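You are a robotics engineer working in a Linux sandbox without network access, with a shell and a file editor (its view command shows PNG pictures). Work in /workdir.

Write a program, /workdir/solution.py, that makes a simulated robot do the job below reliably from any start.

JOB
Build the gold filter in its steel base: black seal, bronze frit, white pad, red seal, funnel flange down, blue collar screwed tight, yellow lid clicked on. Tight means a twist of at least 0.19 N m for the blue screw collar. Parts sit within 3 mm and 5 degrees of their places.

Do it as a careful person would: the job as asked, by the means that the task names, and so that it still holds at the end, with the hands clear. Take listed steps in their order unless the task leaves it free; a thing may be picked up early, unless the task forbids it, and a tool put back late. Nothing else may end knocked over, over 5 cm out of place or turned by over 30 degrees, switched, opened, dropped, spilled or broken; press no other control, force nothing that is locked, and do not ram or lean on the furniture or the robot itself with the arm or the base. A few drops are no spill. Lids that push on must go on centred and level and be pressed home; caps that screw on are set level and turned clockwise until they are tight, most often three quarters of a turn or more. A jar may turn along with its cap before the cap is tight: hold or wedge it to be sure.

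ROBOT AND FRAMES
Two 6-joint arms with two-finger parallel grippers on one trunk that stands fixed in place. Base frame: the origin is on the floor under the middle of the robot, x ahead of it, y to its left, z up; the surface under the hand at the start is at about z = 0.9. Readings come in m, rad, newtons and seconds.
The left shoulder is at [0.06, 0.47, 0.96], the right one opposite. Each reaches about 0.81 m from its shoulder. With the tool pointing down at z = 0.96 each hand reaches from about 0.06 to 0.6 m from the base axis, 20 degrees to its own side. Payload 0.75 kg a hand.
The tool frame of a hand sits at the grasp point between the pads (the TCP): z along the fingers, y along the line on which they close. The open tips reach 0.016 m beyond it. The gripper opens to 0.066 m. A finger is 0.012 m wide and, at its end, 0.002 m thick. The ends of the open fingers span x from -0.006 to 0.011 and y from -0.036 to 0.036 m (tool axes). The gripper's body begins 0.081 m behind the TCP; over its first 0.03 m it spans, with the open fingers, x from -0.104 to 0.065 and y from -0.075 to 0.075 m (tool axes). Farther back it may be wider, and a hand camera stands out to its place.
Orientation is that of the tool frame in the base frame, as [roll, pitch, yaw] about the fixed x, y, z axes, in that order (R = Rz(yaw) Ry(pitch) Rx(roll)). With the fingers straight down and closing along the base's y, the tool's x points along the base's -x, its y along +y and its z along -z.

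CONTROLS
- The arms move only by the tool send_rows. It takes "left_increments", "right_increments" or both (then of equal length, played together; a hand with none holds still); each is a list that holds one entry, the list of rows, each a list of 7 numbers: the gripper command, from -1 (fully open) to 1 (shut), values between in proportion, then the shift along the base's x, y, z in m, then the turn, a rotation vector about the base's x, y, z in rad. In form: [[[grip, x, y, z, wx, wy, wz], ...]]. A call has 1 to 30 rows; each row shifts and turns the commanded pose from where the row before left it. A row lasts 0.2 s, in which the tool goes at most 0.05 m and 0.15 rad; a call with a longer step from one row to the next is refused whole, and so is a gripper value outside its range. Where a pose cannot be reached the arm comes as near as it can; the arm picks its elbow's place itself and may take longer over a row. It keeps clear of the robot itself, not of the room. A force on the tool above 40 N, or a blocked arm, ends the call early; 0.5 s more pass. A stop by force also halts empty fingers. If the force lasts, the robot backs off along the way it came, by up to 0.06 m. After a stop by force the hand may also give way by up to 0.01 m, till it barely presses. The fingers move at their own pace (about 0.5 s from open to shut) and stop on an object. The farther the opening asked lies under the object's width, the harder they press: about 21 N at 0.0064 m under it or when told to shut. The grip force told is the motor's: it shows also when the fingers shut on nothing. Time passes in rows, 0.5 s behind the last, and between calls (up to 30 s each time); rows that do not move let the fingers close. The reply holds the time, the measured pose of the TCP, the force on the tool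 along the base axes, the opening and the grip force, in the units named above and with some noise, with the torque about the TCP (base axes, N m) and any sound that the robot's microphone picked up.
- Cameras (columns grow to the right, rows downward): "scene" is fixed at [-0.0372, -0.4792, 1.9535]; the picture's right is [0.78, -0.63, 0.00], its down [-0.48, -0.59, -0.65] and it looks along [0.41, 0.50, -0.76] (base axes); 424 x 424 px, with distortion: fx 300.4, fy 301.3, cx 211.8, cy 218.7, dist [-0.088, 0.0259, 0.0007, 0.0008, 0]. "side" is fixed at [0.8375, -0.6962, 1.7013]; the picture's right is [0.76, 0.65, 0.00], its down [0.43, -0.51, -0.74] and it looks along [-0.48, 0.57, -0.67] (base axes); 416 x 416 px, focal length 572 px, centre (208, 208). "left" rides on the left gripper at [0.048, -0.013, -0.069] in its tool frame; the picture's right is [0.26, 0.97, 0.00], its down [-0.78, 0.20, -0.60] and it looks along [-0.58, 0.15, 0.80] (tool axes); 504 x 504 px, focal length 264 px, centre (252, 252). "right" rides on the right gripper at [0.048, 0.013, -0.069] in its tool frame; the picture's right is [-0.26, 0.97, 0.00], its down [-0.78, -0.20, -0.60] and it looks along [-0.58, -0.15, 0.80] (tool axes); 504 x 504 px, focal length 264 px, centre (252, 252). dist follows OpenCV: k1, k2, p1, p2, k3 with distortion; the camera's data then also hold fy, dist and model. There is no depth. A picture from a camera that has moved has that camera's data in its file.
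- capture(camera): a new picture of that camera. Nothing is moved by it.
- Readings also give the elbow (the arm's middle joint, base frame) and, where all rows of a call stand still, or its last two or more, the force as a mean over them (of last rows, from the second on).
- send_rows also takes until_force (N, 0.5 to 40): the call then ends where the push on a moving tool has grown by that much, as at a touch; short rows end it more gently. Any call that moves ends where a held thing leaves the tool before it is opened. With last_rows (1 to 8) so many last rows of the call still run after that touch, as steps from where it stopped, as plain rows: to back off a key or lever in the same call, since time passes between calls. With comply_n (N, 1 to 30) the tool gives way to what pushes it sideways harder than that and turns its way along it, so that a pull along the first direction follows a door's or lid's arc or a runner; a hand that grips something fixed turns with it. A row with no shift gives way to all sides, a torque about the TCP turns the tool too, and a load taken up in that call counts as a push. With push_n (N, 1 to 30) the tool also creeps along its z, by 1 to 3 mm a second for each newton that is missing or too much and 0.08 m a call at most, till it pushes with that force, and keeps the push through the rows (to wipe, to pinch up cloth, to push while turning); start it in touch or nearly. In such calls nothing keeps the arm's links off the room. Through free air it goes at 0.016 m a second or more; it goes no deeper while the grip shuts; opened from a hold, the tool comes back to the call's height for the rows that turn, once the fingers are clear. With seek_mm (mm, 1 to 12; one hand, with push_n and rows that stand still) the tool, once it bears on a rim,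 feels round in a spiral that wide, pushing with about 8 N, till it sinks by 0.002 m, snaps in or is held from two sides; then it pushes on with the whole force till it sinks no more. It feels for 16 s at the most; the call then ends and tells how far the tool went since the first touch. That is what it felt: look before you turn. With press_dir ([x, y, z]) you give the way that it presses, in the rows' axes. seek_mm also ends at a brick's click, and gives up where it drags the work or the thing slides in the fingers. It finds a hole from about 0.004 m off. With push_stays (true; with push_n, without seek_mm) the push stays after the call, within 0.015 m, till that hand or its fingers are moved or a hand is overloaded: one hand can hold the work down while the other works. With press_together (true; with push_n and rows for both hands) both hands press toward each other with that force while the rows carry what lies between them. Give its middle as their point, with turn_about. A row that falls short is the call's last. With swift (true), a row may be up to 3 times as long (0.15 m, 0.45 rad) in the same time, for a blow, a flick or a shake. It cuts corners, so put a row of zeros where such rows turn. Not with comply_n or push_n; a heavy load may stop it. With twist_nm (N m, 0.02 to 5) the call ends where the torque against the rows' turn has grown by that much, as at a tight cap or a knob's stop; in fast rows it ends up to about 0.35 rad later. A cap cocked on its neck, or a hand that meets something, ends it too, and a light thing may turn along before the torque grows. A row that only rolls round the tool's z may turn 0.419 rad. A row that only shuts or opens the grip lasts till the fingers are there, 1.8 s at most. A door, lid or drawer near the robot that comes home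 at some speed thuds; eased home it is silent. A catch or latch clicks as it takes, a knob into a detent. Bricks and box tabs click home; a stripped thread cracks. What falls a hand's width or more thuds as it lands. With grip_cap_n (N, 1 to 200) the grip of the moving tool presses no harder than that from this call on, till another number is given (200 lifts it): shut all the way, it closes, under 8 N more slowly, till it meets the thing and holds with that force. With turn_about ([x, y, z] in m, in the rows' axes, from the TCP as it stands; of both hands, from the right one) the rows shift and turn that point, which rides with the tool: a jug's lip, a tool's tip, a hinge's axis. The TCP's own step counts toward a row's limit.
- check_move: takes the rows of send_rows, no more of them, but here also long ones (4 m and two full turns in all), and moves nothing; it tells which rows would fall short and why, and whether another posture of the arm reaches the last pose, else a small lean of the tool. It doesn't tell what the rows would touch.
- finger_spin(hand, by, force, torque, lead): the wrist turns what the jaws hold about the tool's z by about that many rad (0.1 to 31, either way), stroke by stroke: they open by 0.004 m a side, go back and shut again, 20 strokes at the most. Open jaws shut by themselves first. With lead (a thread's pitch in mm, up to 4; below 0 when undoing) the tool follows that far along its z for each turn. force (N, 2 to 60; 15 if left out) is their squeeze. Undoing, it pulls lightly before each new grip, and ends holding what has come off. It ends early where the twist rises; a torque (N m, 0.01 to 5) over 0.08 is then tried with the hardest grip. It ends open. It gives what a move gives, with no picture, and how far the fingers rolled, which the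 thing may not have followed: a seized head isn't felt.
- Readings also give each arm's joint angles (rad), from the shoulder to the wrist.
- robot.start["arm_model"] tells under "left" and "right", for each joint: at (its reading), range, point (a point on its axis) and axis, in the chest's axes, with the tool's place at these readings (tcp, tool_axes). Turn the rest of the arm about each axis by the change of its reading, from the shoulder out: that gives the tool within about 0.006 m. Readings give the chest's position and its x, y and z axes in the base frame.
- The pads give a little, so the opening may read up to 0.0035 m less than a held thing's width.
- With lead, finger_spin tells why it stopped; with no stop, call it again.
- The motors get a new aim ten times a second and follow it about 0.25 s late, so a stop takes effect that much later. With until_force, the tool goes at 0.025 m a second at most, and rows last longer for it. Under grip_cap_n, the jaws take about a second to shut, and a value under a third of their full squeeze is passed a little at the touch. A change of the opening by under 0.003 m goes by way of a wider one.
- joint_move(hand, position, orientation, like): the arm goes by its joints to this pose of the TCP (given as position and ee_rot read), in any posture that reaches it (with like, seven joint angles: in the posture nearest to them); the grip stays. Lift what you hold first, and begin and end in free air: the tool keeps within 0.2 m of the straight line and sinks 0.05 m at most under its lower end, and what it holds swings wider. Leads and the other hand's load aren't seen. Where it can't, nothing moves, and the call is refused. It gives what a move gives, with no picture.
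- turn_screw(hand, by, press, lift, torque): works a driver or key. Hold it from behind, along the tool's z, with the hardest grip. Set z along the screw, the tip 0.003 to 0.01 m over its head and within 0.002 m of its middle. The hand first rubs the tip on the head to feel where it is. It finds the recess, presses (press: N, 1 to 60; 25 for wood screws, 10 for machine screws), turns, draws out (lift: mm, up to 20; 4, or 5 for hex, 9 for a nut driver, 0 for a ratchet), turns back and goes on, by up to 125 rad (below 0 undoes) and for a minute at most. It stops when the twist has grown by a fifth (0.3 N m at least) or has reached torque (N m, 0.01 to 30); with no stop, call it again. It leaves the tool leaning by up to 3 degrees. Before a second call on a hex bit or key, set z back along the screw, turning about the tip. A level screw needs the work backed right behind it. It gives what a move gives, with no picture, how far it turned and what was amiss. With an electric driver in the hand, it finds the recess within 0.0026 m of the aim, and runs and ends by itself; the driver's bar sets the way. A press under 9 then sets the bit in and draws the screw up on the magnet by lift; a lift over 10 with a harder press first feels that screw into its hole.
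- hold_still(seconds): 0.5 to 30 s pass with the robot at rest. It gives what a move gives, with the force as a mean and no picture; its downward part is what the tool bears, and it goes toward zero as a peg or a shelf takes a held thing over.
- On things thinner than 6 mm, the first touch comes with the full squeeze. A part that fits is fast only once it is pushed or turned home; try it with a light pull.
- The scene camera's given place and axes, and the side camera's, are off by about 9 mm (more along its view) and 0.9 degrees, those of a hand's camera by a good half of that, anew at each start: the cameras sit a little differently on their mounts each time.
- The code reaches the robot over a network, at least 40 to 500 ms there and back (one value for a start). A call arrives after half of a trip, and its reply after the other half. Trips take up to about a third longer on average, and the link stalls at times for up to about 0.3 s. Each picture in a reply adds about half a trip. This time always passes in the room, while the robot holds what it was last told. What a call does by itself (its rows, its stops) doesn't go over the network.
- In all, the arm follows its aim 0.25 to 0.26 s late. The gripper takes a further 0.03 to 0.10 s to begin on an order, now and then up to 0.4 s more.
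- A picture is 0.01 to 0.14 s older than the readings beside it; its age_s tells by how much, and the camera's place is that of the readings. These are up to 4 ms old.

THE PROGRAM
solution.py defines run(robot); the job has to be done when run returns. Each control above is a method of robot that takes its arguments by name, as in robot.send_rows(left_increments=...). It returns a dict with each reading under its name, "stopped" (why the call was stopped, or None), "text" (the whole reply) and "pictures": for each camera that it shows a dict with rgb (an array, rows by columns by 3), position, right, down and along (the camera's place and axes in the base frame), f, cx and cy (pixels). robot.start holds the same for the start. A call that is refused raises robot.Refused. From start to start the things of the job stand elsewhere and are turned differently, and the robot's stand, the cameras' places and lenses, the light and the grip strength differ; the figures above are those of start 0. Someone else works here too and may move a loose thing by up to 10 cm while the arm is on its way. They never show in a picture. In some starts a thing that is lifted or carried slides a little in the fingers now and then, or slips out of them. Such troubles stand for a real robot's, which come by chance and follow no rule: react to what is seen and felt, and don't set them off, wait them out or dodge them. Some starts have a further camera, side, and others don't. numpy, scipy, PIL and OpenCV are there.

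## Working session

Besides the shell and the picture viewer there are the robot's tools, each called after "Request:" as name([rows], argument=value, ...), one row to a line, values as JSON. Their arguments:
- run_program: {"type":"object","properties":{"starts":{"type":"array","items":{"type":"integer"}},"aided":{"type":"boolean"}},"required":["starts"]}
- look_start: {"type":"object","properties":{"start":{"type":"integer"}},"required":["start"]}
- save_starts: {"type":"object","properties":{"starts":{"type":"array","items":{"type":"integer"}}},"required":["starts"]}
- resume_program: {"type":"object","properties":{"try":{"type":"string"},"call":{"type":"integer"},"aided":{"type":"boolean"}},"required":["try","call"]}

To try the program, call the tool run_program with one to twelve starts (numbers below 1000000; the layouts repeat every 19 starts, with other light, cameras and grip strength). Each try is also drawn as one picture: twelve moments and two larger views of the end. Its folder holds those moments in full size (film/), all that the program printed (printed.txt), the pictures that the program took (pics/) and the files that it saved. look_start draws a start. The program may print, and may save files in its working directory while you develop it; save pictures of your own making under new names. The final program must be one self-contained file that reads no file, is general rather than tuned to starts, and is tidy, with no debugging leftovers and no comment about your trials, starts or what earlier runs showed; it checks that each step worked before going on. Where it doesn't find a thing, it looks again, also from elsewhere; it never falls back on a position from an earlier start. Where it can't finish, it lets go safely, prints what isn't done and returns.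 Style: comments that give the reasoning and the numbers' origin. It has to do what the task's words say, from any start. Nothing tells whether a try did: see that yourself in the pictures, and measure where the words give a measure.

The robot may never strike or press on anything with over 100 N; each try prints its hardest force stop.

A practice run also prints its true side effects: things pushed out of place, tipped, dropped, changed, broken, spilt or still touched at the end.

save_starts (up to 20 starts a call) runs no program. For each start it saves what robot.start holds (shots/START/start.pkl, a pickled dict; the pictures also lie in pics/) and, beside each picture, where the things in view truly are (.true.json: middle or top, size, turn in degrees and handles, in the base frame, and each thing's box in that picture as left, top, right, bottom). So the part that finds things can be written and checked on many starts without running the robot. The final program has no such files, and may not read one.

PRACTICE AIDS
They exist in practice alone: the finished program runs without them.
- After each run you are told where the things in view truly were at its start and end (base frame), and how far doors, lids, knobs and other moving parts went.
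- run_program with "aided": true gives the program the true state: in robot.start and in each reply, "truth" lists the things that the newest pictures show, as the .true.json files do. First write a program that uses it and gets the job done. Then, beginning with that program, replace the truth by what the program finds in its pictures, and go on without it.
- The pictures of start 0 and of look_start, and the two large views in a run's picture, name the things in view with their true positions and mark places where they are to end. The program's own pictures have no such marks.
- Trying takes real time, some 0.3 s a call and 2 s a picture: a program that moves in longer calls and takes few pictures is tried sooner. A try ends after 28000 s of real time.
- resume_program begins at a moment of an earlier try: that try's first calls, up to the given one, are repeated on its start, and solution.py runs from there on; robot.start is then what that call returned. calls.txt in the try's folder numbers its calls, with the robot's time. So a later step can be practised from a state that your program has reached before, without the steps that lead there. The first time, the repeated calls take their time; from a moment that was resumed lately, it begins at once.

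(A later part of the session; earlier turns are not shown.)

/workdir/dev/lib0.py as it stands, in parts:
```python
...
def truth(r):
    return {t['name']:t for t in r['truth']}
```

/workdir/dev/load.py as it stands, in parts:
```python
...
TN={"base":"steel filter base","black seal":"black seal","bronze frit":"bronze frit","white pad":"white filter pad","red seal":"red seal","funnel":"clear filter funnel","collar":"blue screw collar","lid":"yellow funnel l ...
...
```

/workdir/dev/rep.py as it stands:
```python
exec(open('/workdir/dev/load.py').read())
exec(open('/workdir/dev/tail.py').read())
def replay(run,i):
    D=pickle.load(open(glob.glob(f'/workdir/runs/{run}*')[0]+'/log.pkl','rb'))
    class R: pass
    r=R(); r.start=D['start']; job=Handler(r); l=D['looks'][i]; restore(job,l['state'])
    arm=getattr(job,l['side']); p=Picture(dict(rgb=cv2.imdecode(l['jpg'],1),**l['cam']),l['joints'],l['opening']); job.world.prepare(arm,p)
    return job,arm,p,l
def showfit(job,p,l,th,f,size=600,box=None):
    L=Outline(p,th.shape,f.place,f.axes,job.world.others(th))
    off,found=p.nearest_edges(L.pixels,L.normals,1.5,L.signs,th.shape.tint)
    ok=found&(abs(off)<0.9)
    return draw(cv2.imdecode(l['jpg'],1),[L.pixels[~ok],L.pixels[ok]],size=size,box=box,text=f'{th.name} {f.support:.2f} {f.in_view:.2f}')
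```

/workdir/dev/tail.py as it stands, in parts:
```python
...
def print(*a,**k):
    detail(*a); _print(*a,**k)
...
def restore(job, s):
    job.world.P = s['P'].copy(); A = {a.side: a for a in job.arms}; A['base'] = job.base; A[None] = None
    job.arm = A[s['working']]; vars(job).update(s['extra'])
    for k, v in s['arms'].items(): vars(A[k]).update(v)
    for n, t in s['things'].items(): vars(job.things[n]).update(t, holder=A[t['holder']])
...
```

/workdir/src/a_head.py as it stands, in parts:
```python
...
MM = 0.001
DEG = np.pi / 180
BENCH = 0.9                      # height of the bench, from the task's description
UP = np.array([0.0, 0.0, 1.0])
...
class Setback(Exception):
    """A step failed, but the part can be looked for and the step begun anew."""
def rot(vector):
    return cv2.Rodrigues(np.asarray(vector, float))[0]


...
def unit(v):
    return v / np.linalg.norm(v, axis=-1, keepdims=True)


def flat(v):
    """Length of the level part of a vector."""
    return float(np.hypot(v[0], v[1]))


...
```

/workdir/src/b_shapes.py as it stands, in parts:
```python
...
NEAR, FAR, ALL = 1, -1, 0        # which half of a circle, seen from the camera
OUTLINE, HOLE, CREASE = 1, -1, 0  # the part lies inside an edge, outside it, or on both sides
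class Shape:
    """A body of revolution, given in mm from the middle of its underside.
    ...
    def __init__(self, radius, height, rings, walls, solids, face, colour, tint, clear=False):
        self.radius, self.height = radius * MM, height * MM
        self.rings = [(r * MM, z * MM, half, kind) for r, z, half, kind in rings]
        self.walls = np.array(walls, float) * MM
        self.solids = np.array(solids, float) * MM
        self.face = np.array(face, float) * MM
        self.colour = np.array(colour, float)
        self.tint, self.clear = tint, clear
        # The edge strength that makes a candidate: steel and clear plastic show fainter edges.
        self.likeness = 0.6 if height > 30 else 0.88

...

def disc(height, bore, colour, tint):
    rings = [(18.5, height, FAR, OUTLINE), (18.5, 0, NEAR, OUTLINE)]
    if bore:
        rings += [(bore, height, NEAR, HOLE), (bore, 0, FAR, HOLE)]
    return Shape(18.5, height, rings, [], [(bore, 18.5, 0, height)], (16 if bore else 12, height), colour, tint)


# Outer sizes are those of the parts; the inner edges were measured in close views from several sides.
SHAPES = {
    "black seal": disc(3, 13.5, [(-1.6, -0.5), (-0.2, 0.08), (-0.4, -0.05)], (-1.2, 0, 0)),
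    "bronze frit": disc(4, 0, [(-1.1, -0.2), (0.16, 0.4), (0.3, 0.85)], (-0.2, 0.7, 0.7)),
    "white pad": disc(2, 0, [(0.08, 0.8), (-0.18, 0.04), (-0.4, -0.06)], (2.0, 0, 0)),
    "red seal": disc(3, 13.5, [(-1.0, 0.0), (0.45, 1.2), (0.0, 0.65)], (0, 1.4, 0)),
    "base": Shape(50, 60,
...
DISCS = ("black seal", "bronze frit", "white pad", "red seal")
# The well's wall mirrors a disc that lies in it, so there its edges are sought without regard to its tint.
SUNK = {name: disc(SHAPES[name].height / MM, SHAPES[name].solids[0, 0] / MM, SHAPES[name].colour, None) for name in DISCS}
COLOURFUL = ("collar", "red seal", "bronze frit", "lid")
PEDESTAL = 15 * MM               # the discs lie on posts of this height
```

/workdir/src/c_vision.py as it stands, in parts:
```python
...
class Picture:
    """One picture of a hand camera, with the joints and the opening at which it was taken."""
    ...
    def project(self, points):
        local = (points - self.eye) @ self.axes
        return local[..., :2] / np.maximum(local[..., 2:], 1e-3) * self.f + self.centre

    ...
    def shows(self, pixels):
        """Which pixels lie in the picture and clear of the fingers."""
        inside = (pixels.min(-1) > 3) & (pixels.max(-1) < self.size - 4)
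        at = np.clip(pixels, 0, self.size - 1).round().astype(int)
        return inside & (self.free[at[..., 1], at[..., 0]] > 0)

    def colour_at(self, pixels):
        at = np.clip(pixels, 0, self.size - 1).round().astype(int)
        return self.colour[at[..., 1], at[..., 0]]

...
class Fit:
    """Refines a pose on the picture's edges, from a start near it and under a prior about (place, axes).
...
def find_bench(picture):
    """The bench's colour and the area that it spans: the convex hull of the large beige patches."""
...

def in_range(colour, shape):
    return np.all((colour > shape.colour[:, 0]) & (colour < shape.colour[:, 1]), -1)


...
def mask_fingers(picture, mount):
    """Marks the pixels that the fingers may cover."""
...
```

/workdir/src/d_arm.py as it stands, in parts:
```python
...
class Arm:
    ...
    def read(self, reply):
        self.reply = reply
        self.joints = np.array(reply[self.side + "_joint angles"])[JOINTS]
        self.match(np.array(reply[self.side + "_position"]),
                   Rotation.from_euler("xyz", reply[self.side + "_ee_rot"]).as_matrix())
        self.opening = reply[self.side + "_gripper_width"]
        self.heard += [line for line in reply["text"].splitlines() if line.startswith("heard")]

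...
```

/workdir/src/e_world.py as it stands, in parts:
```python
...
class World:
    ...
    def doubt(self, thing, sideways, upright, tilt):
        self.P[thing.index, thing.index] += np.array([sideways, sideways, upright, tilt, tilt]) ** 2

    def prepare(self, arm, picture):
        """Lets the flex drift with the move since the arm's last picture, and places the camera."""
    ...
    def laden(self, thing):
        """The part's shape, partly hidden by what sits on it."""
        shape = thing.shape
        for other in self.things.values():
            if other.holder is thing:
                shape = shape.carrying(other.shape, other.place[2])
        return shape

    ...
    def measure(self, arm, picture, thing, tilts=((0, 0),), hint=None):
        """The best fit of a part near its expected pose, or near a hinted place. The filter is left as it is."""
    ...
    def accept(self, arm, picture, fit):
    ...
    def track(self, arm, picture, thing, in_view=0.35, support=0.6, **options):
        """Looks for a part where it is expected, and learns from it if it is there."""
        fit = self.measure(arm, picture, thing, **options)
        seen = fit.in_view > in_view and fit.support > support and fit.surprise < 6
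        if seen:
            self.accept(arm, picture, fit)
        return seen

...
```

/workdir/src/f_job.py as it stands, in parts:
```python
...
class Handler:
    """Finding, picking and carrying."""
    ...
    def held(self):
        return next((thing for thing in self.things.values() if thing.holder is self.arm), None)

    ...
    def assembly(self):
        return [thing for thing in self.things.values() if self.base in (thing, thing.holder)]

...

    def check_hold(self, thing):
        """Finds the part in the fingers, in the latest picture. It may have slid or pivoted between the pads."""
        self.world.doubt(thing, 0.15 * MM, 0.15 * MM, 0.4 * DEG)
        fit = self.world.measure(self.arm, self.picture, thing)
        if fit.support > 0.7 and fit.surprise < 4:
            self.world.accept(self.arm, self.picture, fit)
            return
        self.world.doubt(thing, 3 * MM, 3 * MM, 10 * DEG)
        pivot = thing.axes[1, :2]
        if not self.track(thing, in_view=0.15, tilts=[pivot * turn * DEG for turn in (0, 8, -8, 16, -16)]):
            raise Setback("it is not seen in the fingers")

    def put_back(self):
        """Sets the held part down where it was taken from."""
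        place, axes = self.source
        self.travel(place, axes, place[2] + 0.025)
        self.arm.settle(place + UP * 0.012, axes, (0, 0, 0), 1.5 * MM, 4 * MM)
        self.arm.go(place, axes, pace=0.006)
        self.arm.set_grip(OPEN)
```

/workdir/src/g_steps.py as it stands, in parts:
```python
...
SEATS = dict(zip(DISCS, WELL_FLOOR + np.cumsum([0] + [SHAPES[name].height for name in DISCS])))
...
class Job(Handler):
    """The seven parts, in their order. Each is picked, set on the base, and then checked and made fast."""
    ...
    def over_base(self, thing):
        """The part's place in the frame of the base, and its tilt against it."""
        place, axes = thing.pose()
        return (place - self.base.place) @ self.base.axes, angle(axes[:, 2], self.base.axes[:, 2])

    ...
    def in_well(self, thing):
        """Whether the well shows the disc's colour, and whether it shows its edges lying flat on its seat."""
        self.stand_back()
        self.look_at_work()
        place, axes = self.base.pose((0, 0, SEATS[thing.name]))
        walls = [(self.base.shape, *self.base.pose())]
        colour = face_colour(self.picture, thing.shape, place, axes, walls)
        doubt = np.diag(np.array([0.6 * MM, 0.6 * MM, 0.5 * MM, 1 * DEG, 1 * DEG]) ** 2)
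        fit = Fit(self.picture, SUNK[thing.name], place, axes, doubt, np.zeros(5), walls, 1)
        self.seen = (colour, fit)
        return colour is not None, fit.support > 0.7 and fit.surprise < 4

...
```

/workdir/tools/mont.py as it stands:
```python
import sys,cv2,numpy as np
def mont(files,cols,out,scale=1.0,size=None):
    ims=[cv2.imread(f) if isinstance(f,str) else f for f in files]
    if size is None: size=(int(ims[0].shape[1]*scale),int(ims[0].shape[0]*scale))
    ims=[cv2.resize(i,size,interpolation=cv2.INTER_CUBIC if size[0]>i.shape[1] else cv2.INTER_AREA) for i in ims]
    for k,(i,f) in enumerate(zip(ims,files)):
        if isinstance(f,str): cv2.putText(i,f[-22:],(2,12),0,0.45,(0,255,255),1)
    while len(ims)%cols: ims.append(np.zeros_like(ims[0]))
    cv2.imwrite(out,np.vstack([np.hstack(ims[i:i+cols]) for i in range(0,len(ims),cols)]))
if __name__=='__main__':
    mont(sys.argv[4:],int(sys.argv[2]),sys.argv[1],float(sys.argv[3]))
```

```bash
cd /workdir; cat > dev/bias2.py <<'E'
exec(open('dev/load.py').read())
import collections
def tp(truth,name):
    t=truth.get(TN[name])
    if not t: return None
    c=np.array(t['centre'],float)
    if name=='base': y=np.radians(t['yaw']); c[:2]-=0.011*np.array([-np.sin(y),np.cos(y)])
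    c[2]-=SHAPES[name].height/2
    return c
for r in sorted(glob.glob('runs/02[06]_start*')):
    L=pickle.load(open(r+'/log.pkl','rb'))['looks']
    last={}
    for i,l in enumerate(L):
        F={f['name']:f for f in l['fits'] if f['support']>0.7}
        if 'base' not in F or tp(l['truth'],'base') is None: continue
        for n,f in F.items():
            if n in DISCS and l['state']['things'][n]['holder'] in ('left','right') and tp(l['truth'],n) is not None: last[n]=(i,l,F['base'],f)
    for n,(i,l,b,f) in last.items():
        true=tp(l['truth'],n)-tp(l['truth'],'base'); Rb=b['axes']
        est=(f['place']-b['place'])@Rb; e=est-true
        h=unit((b['place']-b['eye'])*(1,1,0)); s=unit(b['place']+UP*.06-b['eye']); k=np.cross(UP,h)
        print(r[5:],i,'%-11s'%n,'view %2.0f'%np.degrees(np.arccos(-s[2])),'true',(np.array([true@h,true@k,true[2]])*1e3).round(1),'err',(np.array([e@h,e@k,e[2]])*1e3).round(1),'tilt',l['truth'][TN[n]]['tilt'],'sup %.2f %.2f'%(f['support'],b['support']))
E
python dev/bias2.py
```

```text
020_start0 12 black seal  view 44 true [-0.9 -0.8 66.5] err [ 1.1  0.4 -0.1] tilt 1 sup 0.96 0.81
020_start0 21 bronze frit view 54 true [ 1.2 -0.6 62. ] err [-1.4 -0.2  0.9] tilt 0 sup 1.00 0.83
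020_start0 30 white pad   view 50 true [ 1.2 -0.6 64. ] err [-1.6  0.1  0.6] tilt 0 sup 0.98 0.81
020_start0 39 red seal    view 61 true [-1.  -0.7 66.5] err [ 1.4 -0.3 -0.9] tilt 0 sup 0.95 0.88
020_start4 11 black seal  view 67 true [-1.5  0.4 66.5] err [ 1.2  0.2 -0.3] tilt 0 sup 0.91 0.87
020_start4 20 bronze frit view 66 true [-0.1  0.4 65. ] err [ 0.4 -0.6  0.2] tilt 0 sup 1.00 0.90
020_start4 29 white pad   view 66 true [ 2.  -0.4 66. ] err [-2.2 -0.1  1.1] tilt 1 sup 1.00 0.91
020_start4 38 red seal    view 65 true [-1.5  0.4 68.5] err [ 1.2  0.2 -0.1] tilt 0 sup 0.99 0.87
020_start7 12 black seal  view 56 true [-1.3 -0.2 68.5] err [ 1.4  0.3 -0.6] tilt 0 sup 0.96 0.86
020_start7 21 bronze frit view 56 true [ 0.1 -0.3 62. ] err [-0.  -0.1  0.2] tilt 0 sup 1.00 0.90
020_start7 32 white pad   view 55 true [ 0.8 -1.  67. ] err [-0.2  0.4  0.2] tilt 1 sup 1.00 0.90
020_start7 42 red seal    view 55 true [-1.3 -0.2 66.5] err [ 1.9  0.2 -0.9] tilt 0 sup 0.98 0.92
020_start9 12 black seal  view 53 true [-0.3  0.1 62.5] err [ 1.2  0.  -0.6] tilt 1 sup 0.92 0.83
020_start9 21 bronze frit view 55 true [ 0.4 -0.6 62. ] err [-0.7  0.1 -1. ] tilt 1 sup 1.00 0.82
020_start9 31 white pad   view 55 true [ 1.8 -0.7 64. ] err [-1.6  0.1  0.7] tilt 1 sup 0.93 0.90
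020_start9 42 red seal    view 54 true [-1.1 -0.5 67.5] err [ 1.2 -0.  -1.2] tilt 0 sup 0.90 0.85
026_start0 10 black seal  view 43 true [-1.  -0.8 66.5] err [ 0.9  0.3 -0.6] tilt 1 sup 0.95 0.75
026_start0 21 bronze frit view 54 true [ 0.3 -0.2 64. ] err [-0.9  0.1  0.7] tilt 0 sup 1.00 0.80
026_start0 31 white pad   view 49 true [ 1.2 -0.6 67. ] err [-1.7  0.5  1.5] tilt 1 sup 1.00 0.83
026_start0 40 red seal    view 61 true [-1.  -0.7 67.5] err [ 0.8  0.4 -1. ] tilt 1 sup 0.99 0.85
026_start10 13 black seal  view 46 true [-1.6 -0.1 70.5] err [ 1.   0.  -0.5] tilt 0 sup 0.98 0.85
026_start10 23 bronze frit view 49 true [ 0.6  0.6 63. ] err [-0.  -0.2  0.4] tilt 0 sup 1.00 0.85
026_start10 32 white pad   view 53 true [-0.7 -1.  63. ] err [ 1.   0.4 -0.2] tilt 3 sup 0.96 0.87
026_start2 12 black seal  view 44 true [-0.4  0.3 64.5] err [ 0.9 -0.3 -1.2] tilt 0 sup 0.97 0.83
026_start2 22 bronze frit view 58 true [-0.2 -1.  64. ] err [0.1 0.3 0.3] tilt 0 sup 1.00 0.82
026_start2 31 white pad   view 51 true [ 1.   0.5 65. ] err [-0.9  0.2  0.8] tilt 1 sup 1.00 0.79
026_start2 42 red seal    view 55 true [-0.4 -0.4 63.5] err [ 1.5  0.6 -1.2] tilt 0 sup 0.88 0.85
026_start4 14 black seal  view 69 true [-1.5  0.4 61.5] err [ 1.1 -0.8 -0.1] tilt 1 sup 0.87 0.90
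026_start4 23 bronze frit view 66 true [ 0.6  1.1 65. ] err [-0.2 -0.5  0.2] tilt 0 sup 0.95 0.87
026_start4 32 white pad   view 70 true [-3.7  1.1 63. ] err [ 3.7 -0.1  0.3] tilt 2 sup 1.00 0.85
026_start4 41 red seal    view 67 true [-0.8  1.1 67.5] err [ 1.1 -0.8  0.2] tilt 0 sup 0.99 0.89
026_start5 13 black seal  view 31 true [-0.3 -0.2 65.5] err [ 0.5 -0.1  0.2] tilt 1 sup 0.99 0.88
026_start5 22 bronze frit view 42 true [ 0.2  0.6 61. ] err [-0.8 -0.4  0.8] tilt 0 sup 1.00 0.82
026_start5 34 white pad   view 45 true [ 1.1 -0.  63. ] err [-1.1 -0.5  1.3] tilt 0 sup 0.98 0.84
026_start5 44 red seal    view 50 true [-0.4 -0.2 69.5] err [-0.4 -0.3 -0.6] tilt 0 sup 0.98 0.87
026_start7 12 black seal  view 56 true [-1.3 -0.2 63.5] err [ 1.3 -0.1 -0.1] tilt 0 sup 0.97 0.91
026_start7 20 bronze frit view 55 true [ 0.2  1.1 69. ] err [-0.  -0.6 -0.3] tilt 0 sup 1.00 0.94
026_start7 31 white pad   view 59 true [-2.7 -0.2 66. ] err [2.8 0.1 0.1] tilt 2 sup 1.00 0.93
026_start7 40 red seal    view 55 true [-1.3 -0.2 67.5] err [ 1.7 -0.2 -0.9] tilt 0 sup 0.99 0.88
```

```bash
cd /workdir; cat tools/show.py | head -40; python tools/show.py 026_start4 27 28 29 30 31 32 -s 500 -c 3; grep 'white pad' runs/026_start4/detail.txt | sed -n '8,30p' | cut -c1-180
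```

```text
"show.py run looks... : overlays of the fits"
exec(open('/workdir/dev/load.py').read())
import argparse
ap=argparse.ArgumentParser(); ap.add_argument('run'); ap.add_argument('looks',nargs='+'); ap.add_argument('-s',type=int,default=480); ap.add_argument('-c',type=int,default=3); ap.add_argument('-f',action='store_true'); ap.add_argument('-n',action='store_true'); ap.add_argument('-o')
a=ap.parse_args(); L=pickle.load(open(glob.glob(f'/workdir/runs/{a.run}*')[0]+'/log.pkl','rb'))['looks']; ims=[]
for w in a.looks:
    for i in (range(int(w.split(':')[0]),min(len(L),int(w.split(':')[1]))) if ':' in w else [int(w)]):
        l=L[i]; F=[f for f in l['fits'] if not a.o or a.o in f['name']]; pts=[f['pixels'] for f in F]; box=None
        if a.f or not pts: box=(252,252,504)
        elif a.n: p=np.vstack(pts); lo=p.min(0)-10; hi=p.max(0)+10; box=(*(lo+hi)/2,max(hi-lo))
        ims.append(draw(cv2.imdecode(l['jpg'],1),[] if a.n else pts,box=box,size=a.s,text=f'L{i} '+' '.join(f"{f['name'][:5]} {f['support']:.2f}" for f in F)))
mont(ims,min(a.c,len(ims)),'/workdir/view/a.png')
  [100] L28 l white pad   view 1.00 sup 0.89 surp 0.7 [-0.   0.1 -0.3] [-0.  -0.1]  TRUE [0.421, 0.249, 0.916] yaw -108.0 tilt 0
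  [103] L29 l white pad   view 0.66 sup 1.00 surp 1.0 [ 0.5 -0.5  0.7] [ 0.6 -0.1] over [-72.7 336.5  38.9] 0.4 TRUE [-71. 334.  40.] tilt 1
MARK 'carry white pad' call 103 t 181.6 {}
  [105] L30 l white pad   view 0.69 sup 0.63 surp 1.1 [ 0.   0.2 -0.1] [0.4 0.1] over [-3.8  4.5 95.4] 0.3 TRUE [-2.  3. 91.] tilt 1
  [105] L30 l white pad   view 0.77 sup 0.98 surp 2.1 [ 3.7 -3.7 -3.7] [1.2 3.5] over [-3.8  4.5 95.4] 0.3 TRUE [-2.  3. 91.] tilt 1
  [108] L31 l white pad   view 0.77 sup 1.00 surp 0.4 [ 0.3 -0.1 -0.1] [ 0.  -0.1] over [ 0.7  0.7 80.9] 0.0 TRUE [-2.  3. 81.] tilt 2
MARK 'above white pad' call 108 t 190.4 {'heading': np.float64(-0.9045564951937192)}
  [114] L32 l white pad   view 0.77 sup 1.00 surp 0.3 [ 0.  -0.1 -0. ] [-0.1  0. ] over [ 0.7  0.5 63.3] 0.1 TRUE [-2.  3. 63.] tilt 2
LET GO white pad [ 0.7  0.5 63.3] 0.1
MARK 'secure white pad' call 115 t 203.6 {}
WELL white pad L33 (True, True) [ 5.312 -0.02  -0.026] sup 0.97 view 0.53 surp 0.4 [0.1 0.  0.1] ('TRUE', array([ 0.,  0., 51.]), 0)
```

View /workdir/view/a.png

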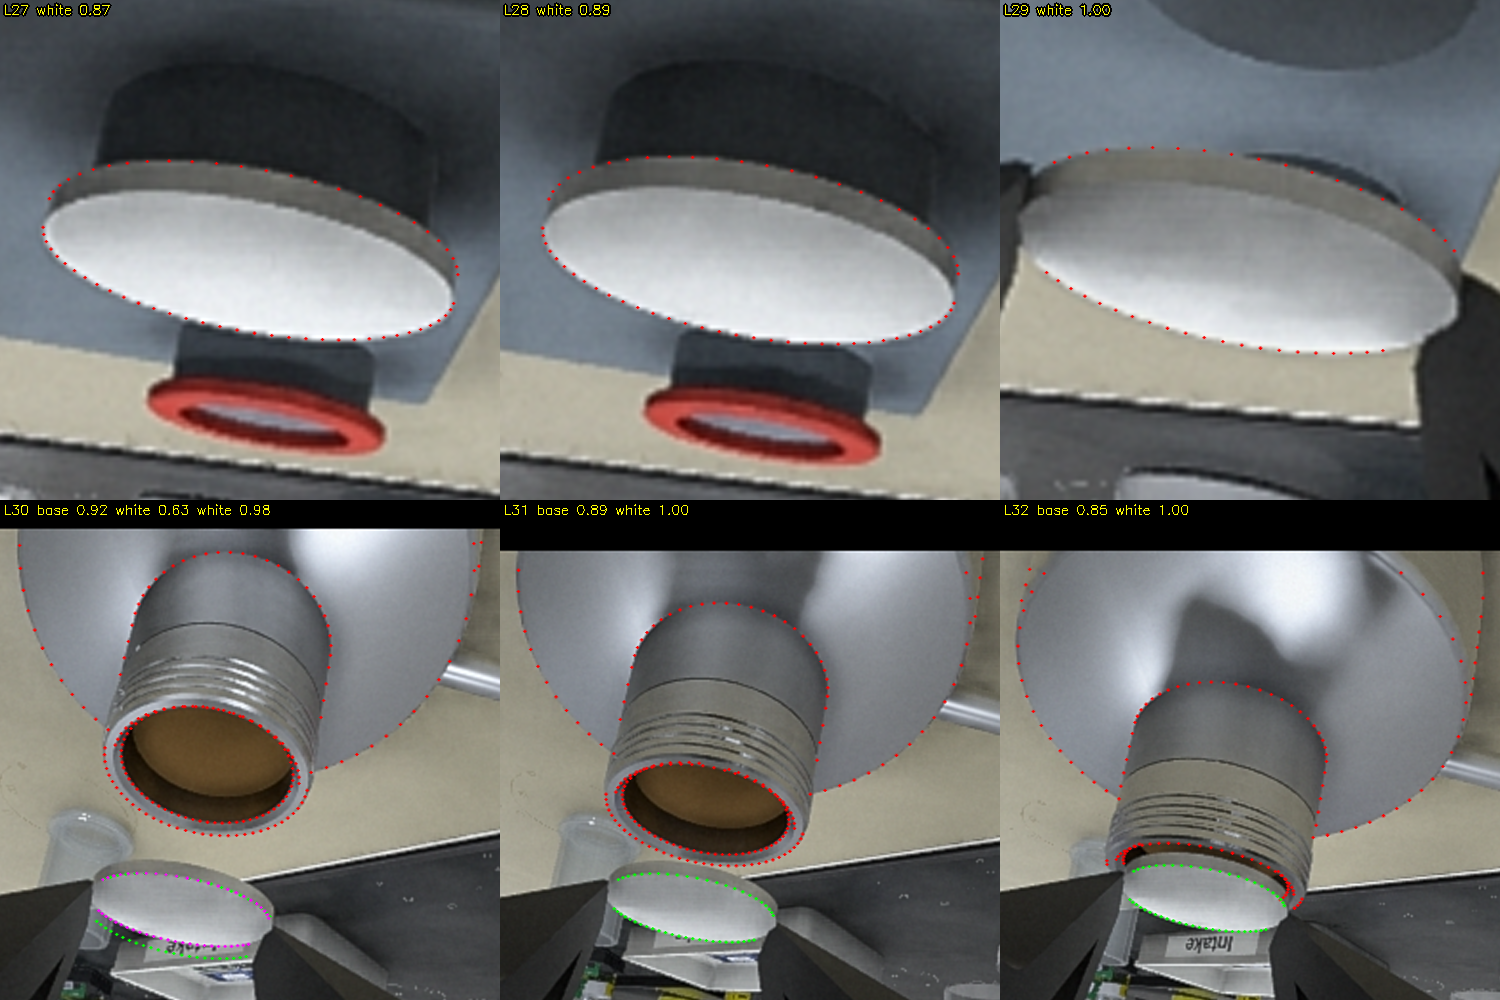

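```bash
cd /workdir; cat > dev/bias3.py <<'E'
exec(open('dev/load.py').read())
import collections
def tp(truth,name):
    t=truth.get(TN[name])
    if not t: return None
    c=np.array(t['centre'],float)
    if name=='base': y=np.radians(t['yaw']); c[:2]-=0.011*np.array([-np.sin(y),np.cos(y)])
    c[2]-=SHAPES[name].height/2
    return c
try: C=pickle.load(open('/tmp/held.pkl','rb'))
except Exception:
    C=[]
    for r in sorted(glob.glob('runs/02[06]_start*')):
        L=pickle.load(open(r+'/log.pkl','rb'))['looks']
        for i,l in enumerate(L):
            F={f['name']:f for f in l['fits'] if f['support']>0.7}
            if 'base' not in F or tp(l['truth'],'base') is None: continue
            b=F['base']
            for n,f in F.items():
                side=l['state']['things'][n]['holder']
                if n in DISCS and side in ('left','right') and tp(l['truth'],n) is not None:
                    true=tp(l['truth'],n)-tp(l['truth'],'base')
                    if true[2]>0.085 or flat(true)>0.01: continue
                    C.append(dict(run=r[5:],i=i,n=n,l={k:l[k] for k in('jpg','cam','joints','opening')},mount=l['state']['arms'][side]['mount'],b=b,f=f,true=true,tilt=l['truth'][TN[n]]['tilt']))
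    pickle.dump(C,open('/tmp/held.pkl','wb'))
def pic(c,gamma=None):
    l=c['l']; rgb=cv2.imdecode(l['jpg'],1)
    p=Picture(dict(rgb=rgb,**l['cam']),l['joints'],l['opening']); mask_fingers(p,c['mount']); p.eye,p.axes=c['f']['eye'],c['f']['cam']; return p
def model(n,crease,ro=18.5,ri=13.5,inner=False):
    s=SHAPES[n]; h=s.height/MM; bore=ri if s.solids[0,0] else 0
    rings=[(ro,h,FAR,OUTLINE),(ro,0,NEAR,OUTLINE)]
    if bore: rings+=[(bore,h,NEAR,HOLE),(bore,0,FAR,HOLE)]
    if crease: rings+=[(ro,h,NEAR,CREASE)]
    if inner and bore: rings+=[(bore,h,FAR,CREASE)]
    return Shape(18.5,h,rings,[],[(bore,ro,0,h)],(16 if bore else 12,h),s.colour,s.tint)
def test(names,**k):
    for n in names:
        E=[]
        for c in C:
            if c['n']!=n: continue
            if 'p' not in c: c['p']=pic(c)
            b=c['b']; place=b['place']+b['axes']@c['true']
            f=Fit(c['p'],model(n,**k),place,b['axes'],np.diag(np.array([3*MM]*3+[6*DEG]*2)**2),np.zeros(5),[],0.5)
            h=unit((b['place']-b['eye'])*(1,1,0)); e=f.correction[:3]; s=unit(place-b['eye'])
            E.append([e@h*1e3,e[2]*1e3,e@s*1e3,np.linalg.norm(f.correction[3:])/DEG,f.support,np.sqrt(s@f.covariance[:3,:3]@s)*1e3])
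        E=np.array(E); print('%-11s'%n,k,len(E),'h,z,sight,tilt,sup,sd',E.mean(0).round(2),E.std(0).round(2),'minsup %.2f'%E[:,4].min())
if __name__=='__main__':
    test(DISCS,crease=False); test(DISCS,crease=True); test(DISCS[::3],crease=True,inner=True)
E
python dev/bias3.py
```

```text
black seal  {'crease': False} 29 h,z,sight,tilt,sup,sd [ 1.12 -0.38  1.14  0.55  0.95  0.48] [0.68 0.39 0.75 0.66 0.05 0.09] minsup 0.76
bronze frit {'crease': False} 23 h,z,sight,tilt,sup,sd [-0.2   0.24 -0.3   0.47  1.    0.67] [0.71 0.43 0.73 0.32 0.01 0.12] minsup 0.95
white pad   {'crease': False} 25 h,z,sight,tilt,sup,sd [-0.91  0.76 -1.17  1.34  0.98  0.75] [0.71 0.45 0.78 1.26 0.04 0.18] minsup 0.80
red seal    {'crease': False} 23 h,z,sight,tilt,sup,sd [ 1.07 -0.57  1.22  0.45  0.97  0.5 ] [0.63 0.46 0.65 0.25 0.03 0.09] minsup 0.88
black seal  {'crease': True} 29 h,z,sight,tilt,sup,sd [ 1.24 -0.43  1.26  0.53  0.9   0.45] [0.76 0.42 0.85 0.67 0.06 0.09] minsup 0.76
bronze frit {'crease': True} 23 h,z,sight,tilt,sup,sd [-0.31  0.33 -0.44  0.39  0.98  0.6 ] [0.71 0.47 0.75 0.21 0.04 0.11] minsup 0.82
white pad   {'crease': True} 25 h,z,sight,tilt,sup,sd [-0.92  0.83 -1.21  1.14  0.91  0.65] [0.68 0.45 0.73 1.05 0.07 0.17] minsup 0.73
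red seal    {'crease': True} 23 h,z,sight,tilt,sup,sd [ 1.14 -0.6   1.3   0.42  0.94  0.48] [0.63 0.47 0.65 0.23 0.04 0.09] minsup 0.85
black seal  {'crease': True, 'inner': True} 29 h,z,sight,tilt,sup,sd [ 1.18 -0.39  1.19  0.55  0.91  0.4 ] [0.71 0.41 0.8  0.67 0.05 0.07] minsup 0.80
red seal    {'crease': True, 'inner': True} 23 h,z,sight,tilt,sup,sd [ 0.98 -0.52  1.12  0.39  0.95  0.42] [0.62 0.46 0.65 0.23 0.04 0.07] minsup 0.87
```

```bash
cd /workdir; python - <<'E'
import re
p='src/b_shapes.py'; s=open(p).read()
s=s.replace('''def disc(height, bore, colour, tint):
    rings = [(18.5, height, FAR, OUTLINE), (18.5, 0, NEAR, OUTLINE)]
    if bore:
        rings += [(bore, height, NEAR, HOLE), (bore, 0, FAR, HOLE)]
    return Shape(18.5, height, rings, [], [(bore, 18.5, 0, height)], (16 if bore else 12, height), colour, tint)
''','''def disc(radius, height, bore, colour, tint):
    rings = [(radius, height, FAR, OUTLINE), (radius, 0, NEAR, OUTLINE)]
    creases = [(radius, height, NEAR, CREASE)]
    if bore:
        rings += [(bore, height, NEAR, HOLE), (bore, 0, FAR, HOLE)]
        creases += [(bore, height, FAR, CREASE)]
    body = ([], [(bore, radius, 0, height)], (16 if bore else 12, height), colour)
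    shape = Shape(radius, height, rings, *body, tint)
    # From as near as in the fingers, the edges of its top side show too, and must not be taken for the outline.
    shape.held = Shape(radius, height, rings + creases, *body, tint)
    # The well's wall mirrors a disc that lies in it, so there its edges are sought without regard to its tint.
    shape.sunk = Shape(radius, height, rings, *body, None)
    return shape
''')
s=s.replace('disc(3, 13.5, [(-1.6','disc(18.28, 3, 13.35, [(-1.6').replace('disc(4, 0,','disc(18.57, 4, 0,').replace('disc(2, 0,','disc(18.72, 2, 0,').replace('disc(3, 13.5, [(-1.0','disc(18.28, 3, 13.35, [(-1.0')
s=s.replace('''# The well's wall mirrors a disc that lies in it, so there its edges are sought without regard to its tint.
SUNK = {name: disc(SHAPES[name].height / MM, SHAPES[name].solids[0, 0] / MM, SHAPES[name].colour, None) for name in DISCS}
''','')
s=s.replace('''        self.tint, self.clear = tint, clear
''','''        self.tint, self.clear = tint, clear
        self.held = self
''')
s=s.replace("# Outer sizes are those of the parts; the inner edges were measured in close views from several sides.","# The edges as they show in close views from several sides (light parts look a little larger than dark ones).")
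open(p,'w').write(s)
p='src/e_world.py'; s=open(p).read()
s=s.replace('''        shape = thing.shape
        for other in''','''        shape = thing.shape.held if thing.holder in self.arms else thing.shape
        for other in''')
open(p,'w').write(s)
p='src/g_steps.py'; s=open(p).read()
s=s.replace("SUNK[thing.name]","thing.shape.sunk")
open(p,'w').write(s)
p='dev/rep.py'; s=open(p).read()
s=s.replace("job=Handler(r)","job=Job(r)").replace("job.world.prepare(arm,p)\n","job.world.prepare(arm,p); job.arm=arm; job.picture=p\n")
open(p,'w').write(s)
E
cat > dev/slide.py <<'E'
exec(open('/workdir/dev/rep.py').read())
import collections
from multiprocessing import Pool
def tp(truth,name):
    t=truth.get(TN[name])
    if not t: return None
    c=np.array(t['centre'],float)
    if name=='base': y=np.radians(t['yaw']); c[:2]-=0.011*np.array([-np.sin(y),np.cos(y)])
    c[2]-=SHAPES[name].height/2
    return c
def one(r):
    rng=np.random.default_rng(1); out=[]
    D=pickle.load(open(r+'/log.pkl','rb'))
    class R: pass
    rb=R(); rb.start=D['start']; job=Job(rb)
    for i,l in enumerate(D['looks']):
        held=[n for n,t in l['state']['things'].items() if t['holder'] in('left','right')]
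        if not held or 'base' not in [f['name'] for f in l['fits']] or tp(l['truth'],'base') is None or tp(l['truth'],held[0]) is None: continue
        n=held[0]; true=tp(l['truth'],n)-tp(l['truth'],'base')
        if flat(true)>0.012: continue
        rgb=cv2.imdecode(l['jpg'],1)
        for trial in range(3):
            restore(job,copy.deepcopy(l['state'])); arm=job.arm=getattr(job,l['side']); p=job.picture=Picture(dict(rgb=rgb,**l['cam']),l['joints'],l['opening']); job.world.prepare(arm,p); arm.joints=l['joints']
            th=job.things[n]
            for t in job.assembly():
                if t.name not in DISCS: job.track(t,in_view=0.12)
            if trial:
                a=rng.uniform(0,2*np.pi); th.place=th.place+np.array([np.cos(a),0,np.sin(a)])*rng.uniform(1.5,6)*MM; th.axes=rot([0,rng.normal()*4*DEG,0])@th.axes
            try: job.check_hold(th); e=job.over_base(th)[0]-true; h=unit((job.base.place-p.eye)*(1,1,0)); out.append((n,trial>0,e@h*1e3,e@np.cross(UP,h)*1e3,e[2]*1e3,r[5:],i))
            except Setback: out.append((n,trial>0,np.nan,np.nan,np.nan,r[5:],i))
    return out
if __name__=='__main__':
    cv2.setNumThreads(1)
    O=sum(Pool(4).map(one,sorted(glob.glob('runs/026_start*'))),[])
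    for n in SEATS:
        for t in (False,True):
            a=np.array([o[2:5] for o in O if o[0]==n and o[1]==t]); bad=[(o[5][4:],o[6],round(o[2],1),round(o[4],1)) for o in O if o[0]==n and o[1]==t and not (np.hypot(o[2],o[3])<2.2 and abs(o[4])<4)]
            print('%-11s'%n,t,len(a),np.nanmean(a,0).round(2),np.nanstd(a,0).round(2),len(bad),[tuple(map(str,b)) for b in bad[:5]])
E
nproc; time python dev/slide.py
```

```text
2
black seal  False 25 [ 0.34 -0.08  0.19] [0.52 0.31 0.46] 0 []
black seal  True 50 [-0.01 -0.12  0.19] [2.23 0.43 1.53] 8 [('start10', '12', '4.5', '-3.0'), ('start10', '13', '2.6', '-3.8'), ('start4', '9', 'nan', 'nan'), ('start4', '13', '-10.1', '-6.9'), ('start4', '13', 'nan', 'nan')]
bronze frit False 21 [-0.15 -0.07  0.53] [0.42 0.4  0.41] 0 []
bronze frit True 42 [-0.35 -0.04  0.52] [1.1  0.46 0.52] 4 [('start10', '22', '-2.0', '0.9'), ('start4', '23', '-4.3', '1.8'), ('start5', '22', '-2.4', '1.2'), ('start7', '20', '-4.0', '0.7')]
white pad   False 22 [ 0.49 -0.05  0.65] [1.87 0.39 0.61] 7 [('start10', '30', 'nan', 'nan'), ('start4', '31', '4.4', '-0.4'), ('start4', '32', '4.3', '0.2'), ('start7', '28', '2.7', '0.9'), ('start7', '29', '2.4', '-0.2')]
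white pad   True 44 [-0.1  -0.03  0.41] [1.41 0.46 1.29] 4 [('start10', '30', 'nan', 'nan'), ('start4', '30', '-5.3', '4.2'), ('start4', '31', '5.4', '-0.7'), ('start7', '27', '2.5', '0.6')]
red seal    False 17 [0.49 0.01 0.01] [0.53 0.42 0.44] 0 []
red seal    True 34 [-0.05  0.01  0.3 ] [0.5  0.42 0.4 ] 0 []
funnel      False 21 [-0.36  0.    1.46] [0.46 0.31 0.62] 0 []
funnel      True 42 [-0.38 -0.04  0.77] [0.91 0.33 0.98] 3 [('start2', '49', 'nan', 'nan'), ('start5', '52', 'nan', 'nan'), ('start5', '53', 'nan', 'nan')]
collar      False 42 [-0.66 -0.03  1.58] [0.78 0.43 0.79] 1 [('start7', '65', '-2.6', '1.3')]
collar      True 84 [-0.47 -0.13  1.41] [1.14 0.78 1.3 ] 3 [('start4', '62', '4.9', '-3.5'), ('start7', '65', '4.7', '5.5'), ('start7', '65', '-2.7', '1.1')]
lid         False 26 [-0.37  0.02  1.17] [0.72 0.34 0.52] 0 []
lid         True 52 [-0.33  0.02  1.13] [0.73 0.34 0.45] 1 [('start7', '92', 'nan', 'nan')]
real	0m50.634s
user	1m23.614s
sys	0m3.720s
```

```bash
cd /workdir; python - <<'E'
p='src/f_job.py'; s=open(p).read()
a=s.index('    def check_hold(self, thing):'); b=s.index('    def put_back(self):')
s=s[:a]+'''    def check_hold(self, thing):
        """Finds the part in the fingers, in the latest picture. It may have slid or pivoted between the pads.

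        A slide along the line of sight hardly spoils the old pose's fit, so both guesses are always tried.
        """
        world, view = self.world, (self.arm, self.picture)
        world.doubt(thing, 0.15 * MM, 0.15 * MM, 0.4 * DEG)
        stayed, sure = world.measure(*view, thing), world.P.copy()
        world.doubt(thing, 3 * MM, 3 * MM, 8 * DEG)
        pivot = thing.axes[1, :2]
        fit = world.measure(*view, thing, tilts=[pivot * turn * DEG for turn in (0, 8, -8, 16, -16)])
        slid = fit.support >= stayed.support and np.linalg.norm(fit.place - stayed.place) > 1.5 * MM
        if stayed.support > max(0.65, fit.support - 0.1) and stayed.surprise < 4 and not slid:
            fit, world.P = stayed, sure
        if fit.support < 0.6 or fit.in_view < 0.15:
            raise Setback("it is not seen in the fingers")
        world.accept(*view, fit)

'''+s[b:]
open(p,'w').write(s)
E
sed -i 's/Pool(4)/Pool(2)/' dev/slide.py; time python dev/slide.py
```

```text
black seal  False 25 [ 0.34 -0.08  0.19] [0.52 0.31 0.46] 0 []
black seal  True 50 [-0.2  -0.12  0.37] [1.97 0.45 1.24] 5 [('start4', '9', 'nan', 'nan'), ('start4', '13', '-10.1', '-6.9'), ('start4', '13', 'nan', 'nan'), ('start4', '14', '-3.4', '0.2'), ('start4', '14', '7.5', '-1.5')]
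bronze frit False 21 [-0.15 -0.07  0.53] [0.42 0.4  0.41] 0 []
bronze frit True 42 [-0.2  -0.09  0.46] [0.79 0.41 0.49] 3 [('start10', '22', 'nan', 'nan'), ('start5', '22', '-2.4', '1.2'), ('start7', '20', '-3.1', '0.2')]
white pad   False 22 [-0.12 -0.02  0.69] [1.18 0.42 0.57] 1 [('start4', '31', '4.4', '-0.4')]
white pad   True 44 [-0.13 -0.04  0.37] [1.44 0.46 1.29] 6 [('start10', '30', 'nan', 'nan'), ('start4', '30', '-5.3', '4.2'), ('start4', '31', '5.4', '-0.7'), ('start4', '32', '-2.3', '0.1'), ('start5', '33', '0.7', '-4.1')]
red seal    False 17 [0.44 0.01 0.05] [0.55 0.42 0.47] 0 []
red seal    True 34 [-0.05  0.01  0.3 ] [0.5  0.42 0.4 ] 0 []
funnel      False 21 [-0.36  0.    1.46] [0.46 0.31 0.62] 0 []
funnel      True 42 [-0.38 -0.04  0.77] [0.91 0.33 0.98] 3 [('start2', '49', 'nan', 'nan'), ('start5', '52', 'nan', 'nan'), ('start5', '53', 'nan', 'nan')]
collar      False 42 [-0.65 -0.03  1.57] [0.8  0.43 0.79] 1 [('start7', '65', '-2.6', '1.3')]
collar      True 84 [-0.62 -0.04  1.45] [0.79 0.46 1.08] 3 [('start4', '62', 'nan', 'nan'), ('start7', '65', 'nan', 'nan'), ('start7', '65', '-2.7', '1.1')]
lid         False 26 [-0.38  0.02  1.19] [0.7  0.34 0.53] 0 []
lid         True 52 [-0.34  0.02  1.14] [0.71 0.34 0.43] 1 [('start7', '92', 'nan', 'nan')]
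real	1m0.841s
user	1m39.127s
sys	0m3.845s
```

```bash
cd /workdir; python - <<'E'
p='src/c_vision.py'; s=open(p).read()
s=s.replace('''def in_range(colour, shape):''','''def find_post(picture):
    """The near corner of the hood's left post, which stands where the dark worktop behind the bench ends."""
    ground = np.stack([*np.mgrid[0.35:0.75:0.003, -0.15:0.55:0.003]], -1)
    pixels = picture.project(np.insert(ground, 2, BENCH, -1))
    dark = picture.shows(pixels) & (picture.colour_at(pixels)[..., 0] < find_bench(picture)[0][0] - 0.75)
    dark = cv2.morphologyEx(dark.astype(np.uint8), cv2.MORPH_OPEN, np.ones((7, 7), np.uint8))
    count, labels, stats, _ = cv2.connectedComponentsWithStats(dark)
    if count < 2:
        return None
    worktop = ground[labels == stats[1:, cv2.CC_STAT_AREA].argmax() + 1]
    return worktop[(worktop @ (-1, 1)).argmax()]


def in_range(colour, shape):''')
open(p,'w').write(s)
E
cat > dev/post.py <<'E'
exec(open('/workdir/dev/rep.py').read())
seen=set()
for r in sorted(glob.glob('runs/0[012]*_start*')):
    try: D=pickle.load(open(r+'/log.pkl','rb')); L=D['looks']
    except Exception: continue
    if len(L)<5 or L[3]['side']!='left' or 'state' not in L[3]: continue
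    s=int(r.split('start')[1]); T={}
    for f in glob.glob(f'/workdir/shots/{s%19}/pics/*.true.json'):
        for t in json.load(open(f))['things']: T[t['name']]=t
    out=[]
    for i in (2,3):
        l=L[i]; f=[f for f in l['fits']]
        p=Picture(dict(rgb=cv2.imdecode(l['jpg'],1),**l['cam']),l['joints'],l['opening']); mask_fingers(p,l['state']['arms']['left']['mount'])
        if 'eye' not in f[-1]: continue
        p.eye,p.axes=f[-1]['eye'],f[-1]['cam']; out.append(find_post(p))
    print(r,out,T.get('hood light switch',{}).get('centre'))
E
python dev/post.py
```

```text
Traceback (most recent call last):
  File "/workdir/dev/post.py", line 13, in <module>
    p=Picture(dict(rgb=cv2.imdecode(l['jpg'],1),**l['cam']),l['joints'],l['opening']); mask_fingers(p,l['state']['arms']['left']['mount'])
                                    ~^^^^^^^
KeyError: 'jpg'
```

```bash
cd /workdir; sed -i "s/or 'state' not in L\[3\]/or 'jpg' not in L[3] or 'cam' not in L[3]/" dev/post.py; python dev/post.py
```

```text
runs/020_start0 [array([0.545, 0.198]), array([0.542, 0.198])] [0.459, 0.25, 1.3]
runs/020_start4 [array([0.644, 0.297]), array([0.65, 0.3 ])] [0.559, 0.35, 1.3]
runs/020_start7 [array([0.647, 0.309]), array([0.647, 0.306])] [0.559, 0.35, 1.3]
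runs/020_start9 [array([0.596, 0.327]), array([0.593, 0.276])] None
runs/026_start0 [array([0.545, 0.198]), array([0.542, 0.201])] [0.459, 0.25, 1.3]
runs/026_start10 [array([0.545, 0.201]), array([0.545, 0.201])] [0.459, 0.25, 1.3]
runs/026_start2 [array([0.527, 0.204]), array([0.53 , 0.204])] [0.459, 0.25, 1.3]
runs/026_start4 [array([0.644, 0.297]), array([0.65, 0.3 ])] [0.559, 0.35, 1.3]
runs/026_start5 [array([0.545, 0.15 ]), array([0.545, 0.15 ])] [0.459, 0.2, 1.3]
runs/026_start7 [array([0.647, 0.306]), array([0.647, 0.306])] [0.559, 0.35, 1.3]
```

```bash
cd /workdir; cat > dev/post2.py <<'E'
exec(open('/workdir/dev/rep.py').read())
ims=[]
for r in ['026_start10','026_start2','020_start9']:
    L=pickle.load(open('runs/'+r+'/log.pkl','rb'))['looks']
    for i in (3,):
        l=L[i]; f=l['fits'][-1]; rgb=cv2.imdecode(l['jpg'],1)
        p=Picture(dict(rgb=rgb,**l['cam']),l['joints'],l['opening']); p.eye,p.axes=f['eye'],f['cam']
        x,y=np.mgrid[0.7:0.3:-0.0008,0.4:0.0:-0.0008]
        px=p.project(np.stack([x,y,0*x+BENCH],-1)).astype(np.float32)
        im=cv2.remap(rgb,px,None,cv2.INTER_CUBIC)[:,:,::-1].copy()
        for v in np.arange(0.3,0.7,0.05): k=int((0.7-v)/0.0008); im[k:k+1,::4]=(0,0,255); cv2.putText(im,'x%.2f'%v,(2,k),0,.4,(0,255,255))
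        for v in np.arange(0.05,0.4,0.05): k=int((0.4-v)/0.0008); im[::4,k:k+1]=(0,0,255); cv2.putText(im,'y%.2f'%v,(k,12),0,.4,(0,255,255))
        ims.append(im)
cv2.imwrite('view/a.png',np.hstack(ims))
E
python dev/post2.py
```

```text
(no output)
```

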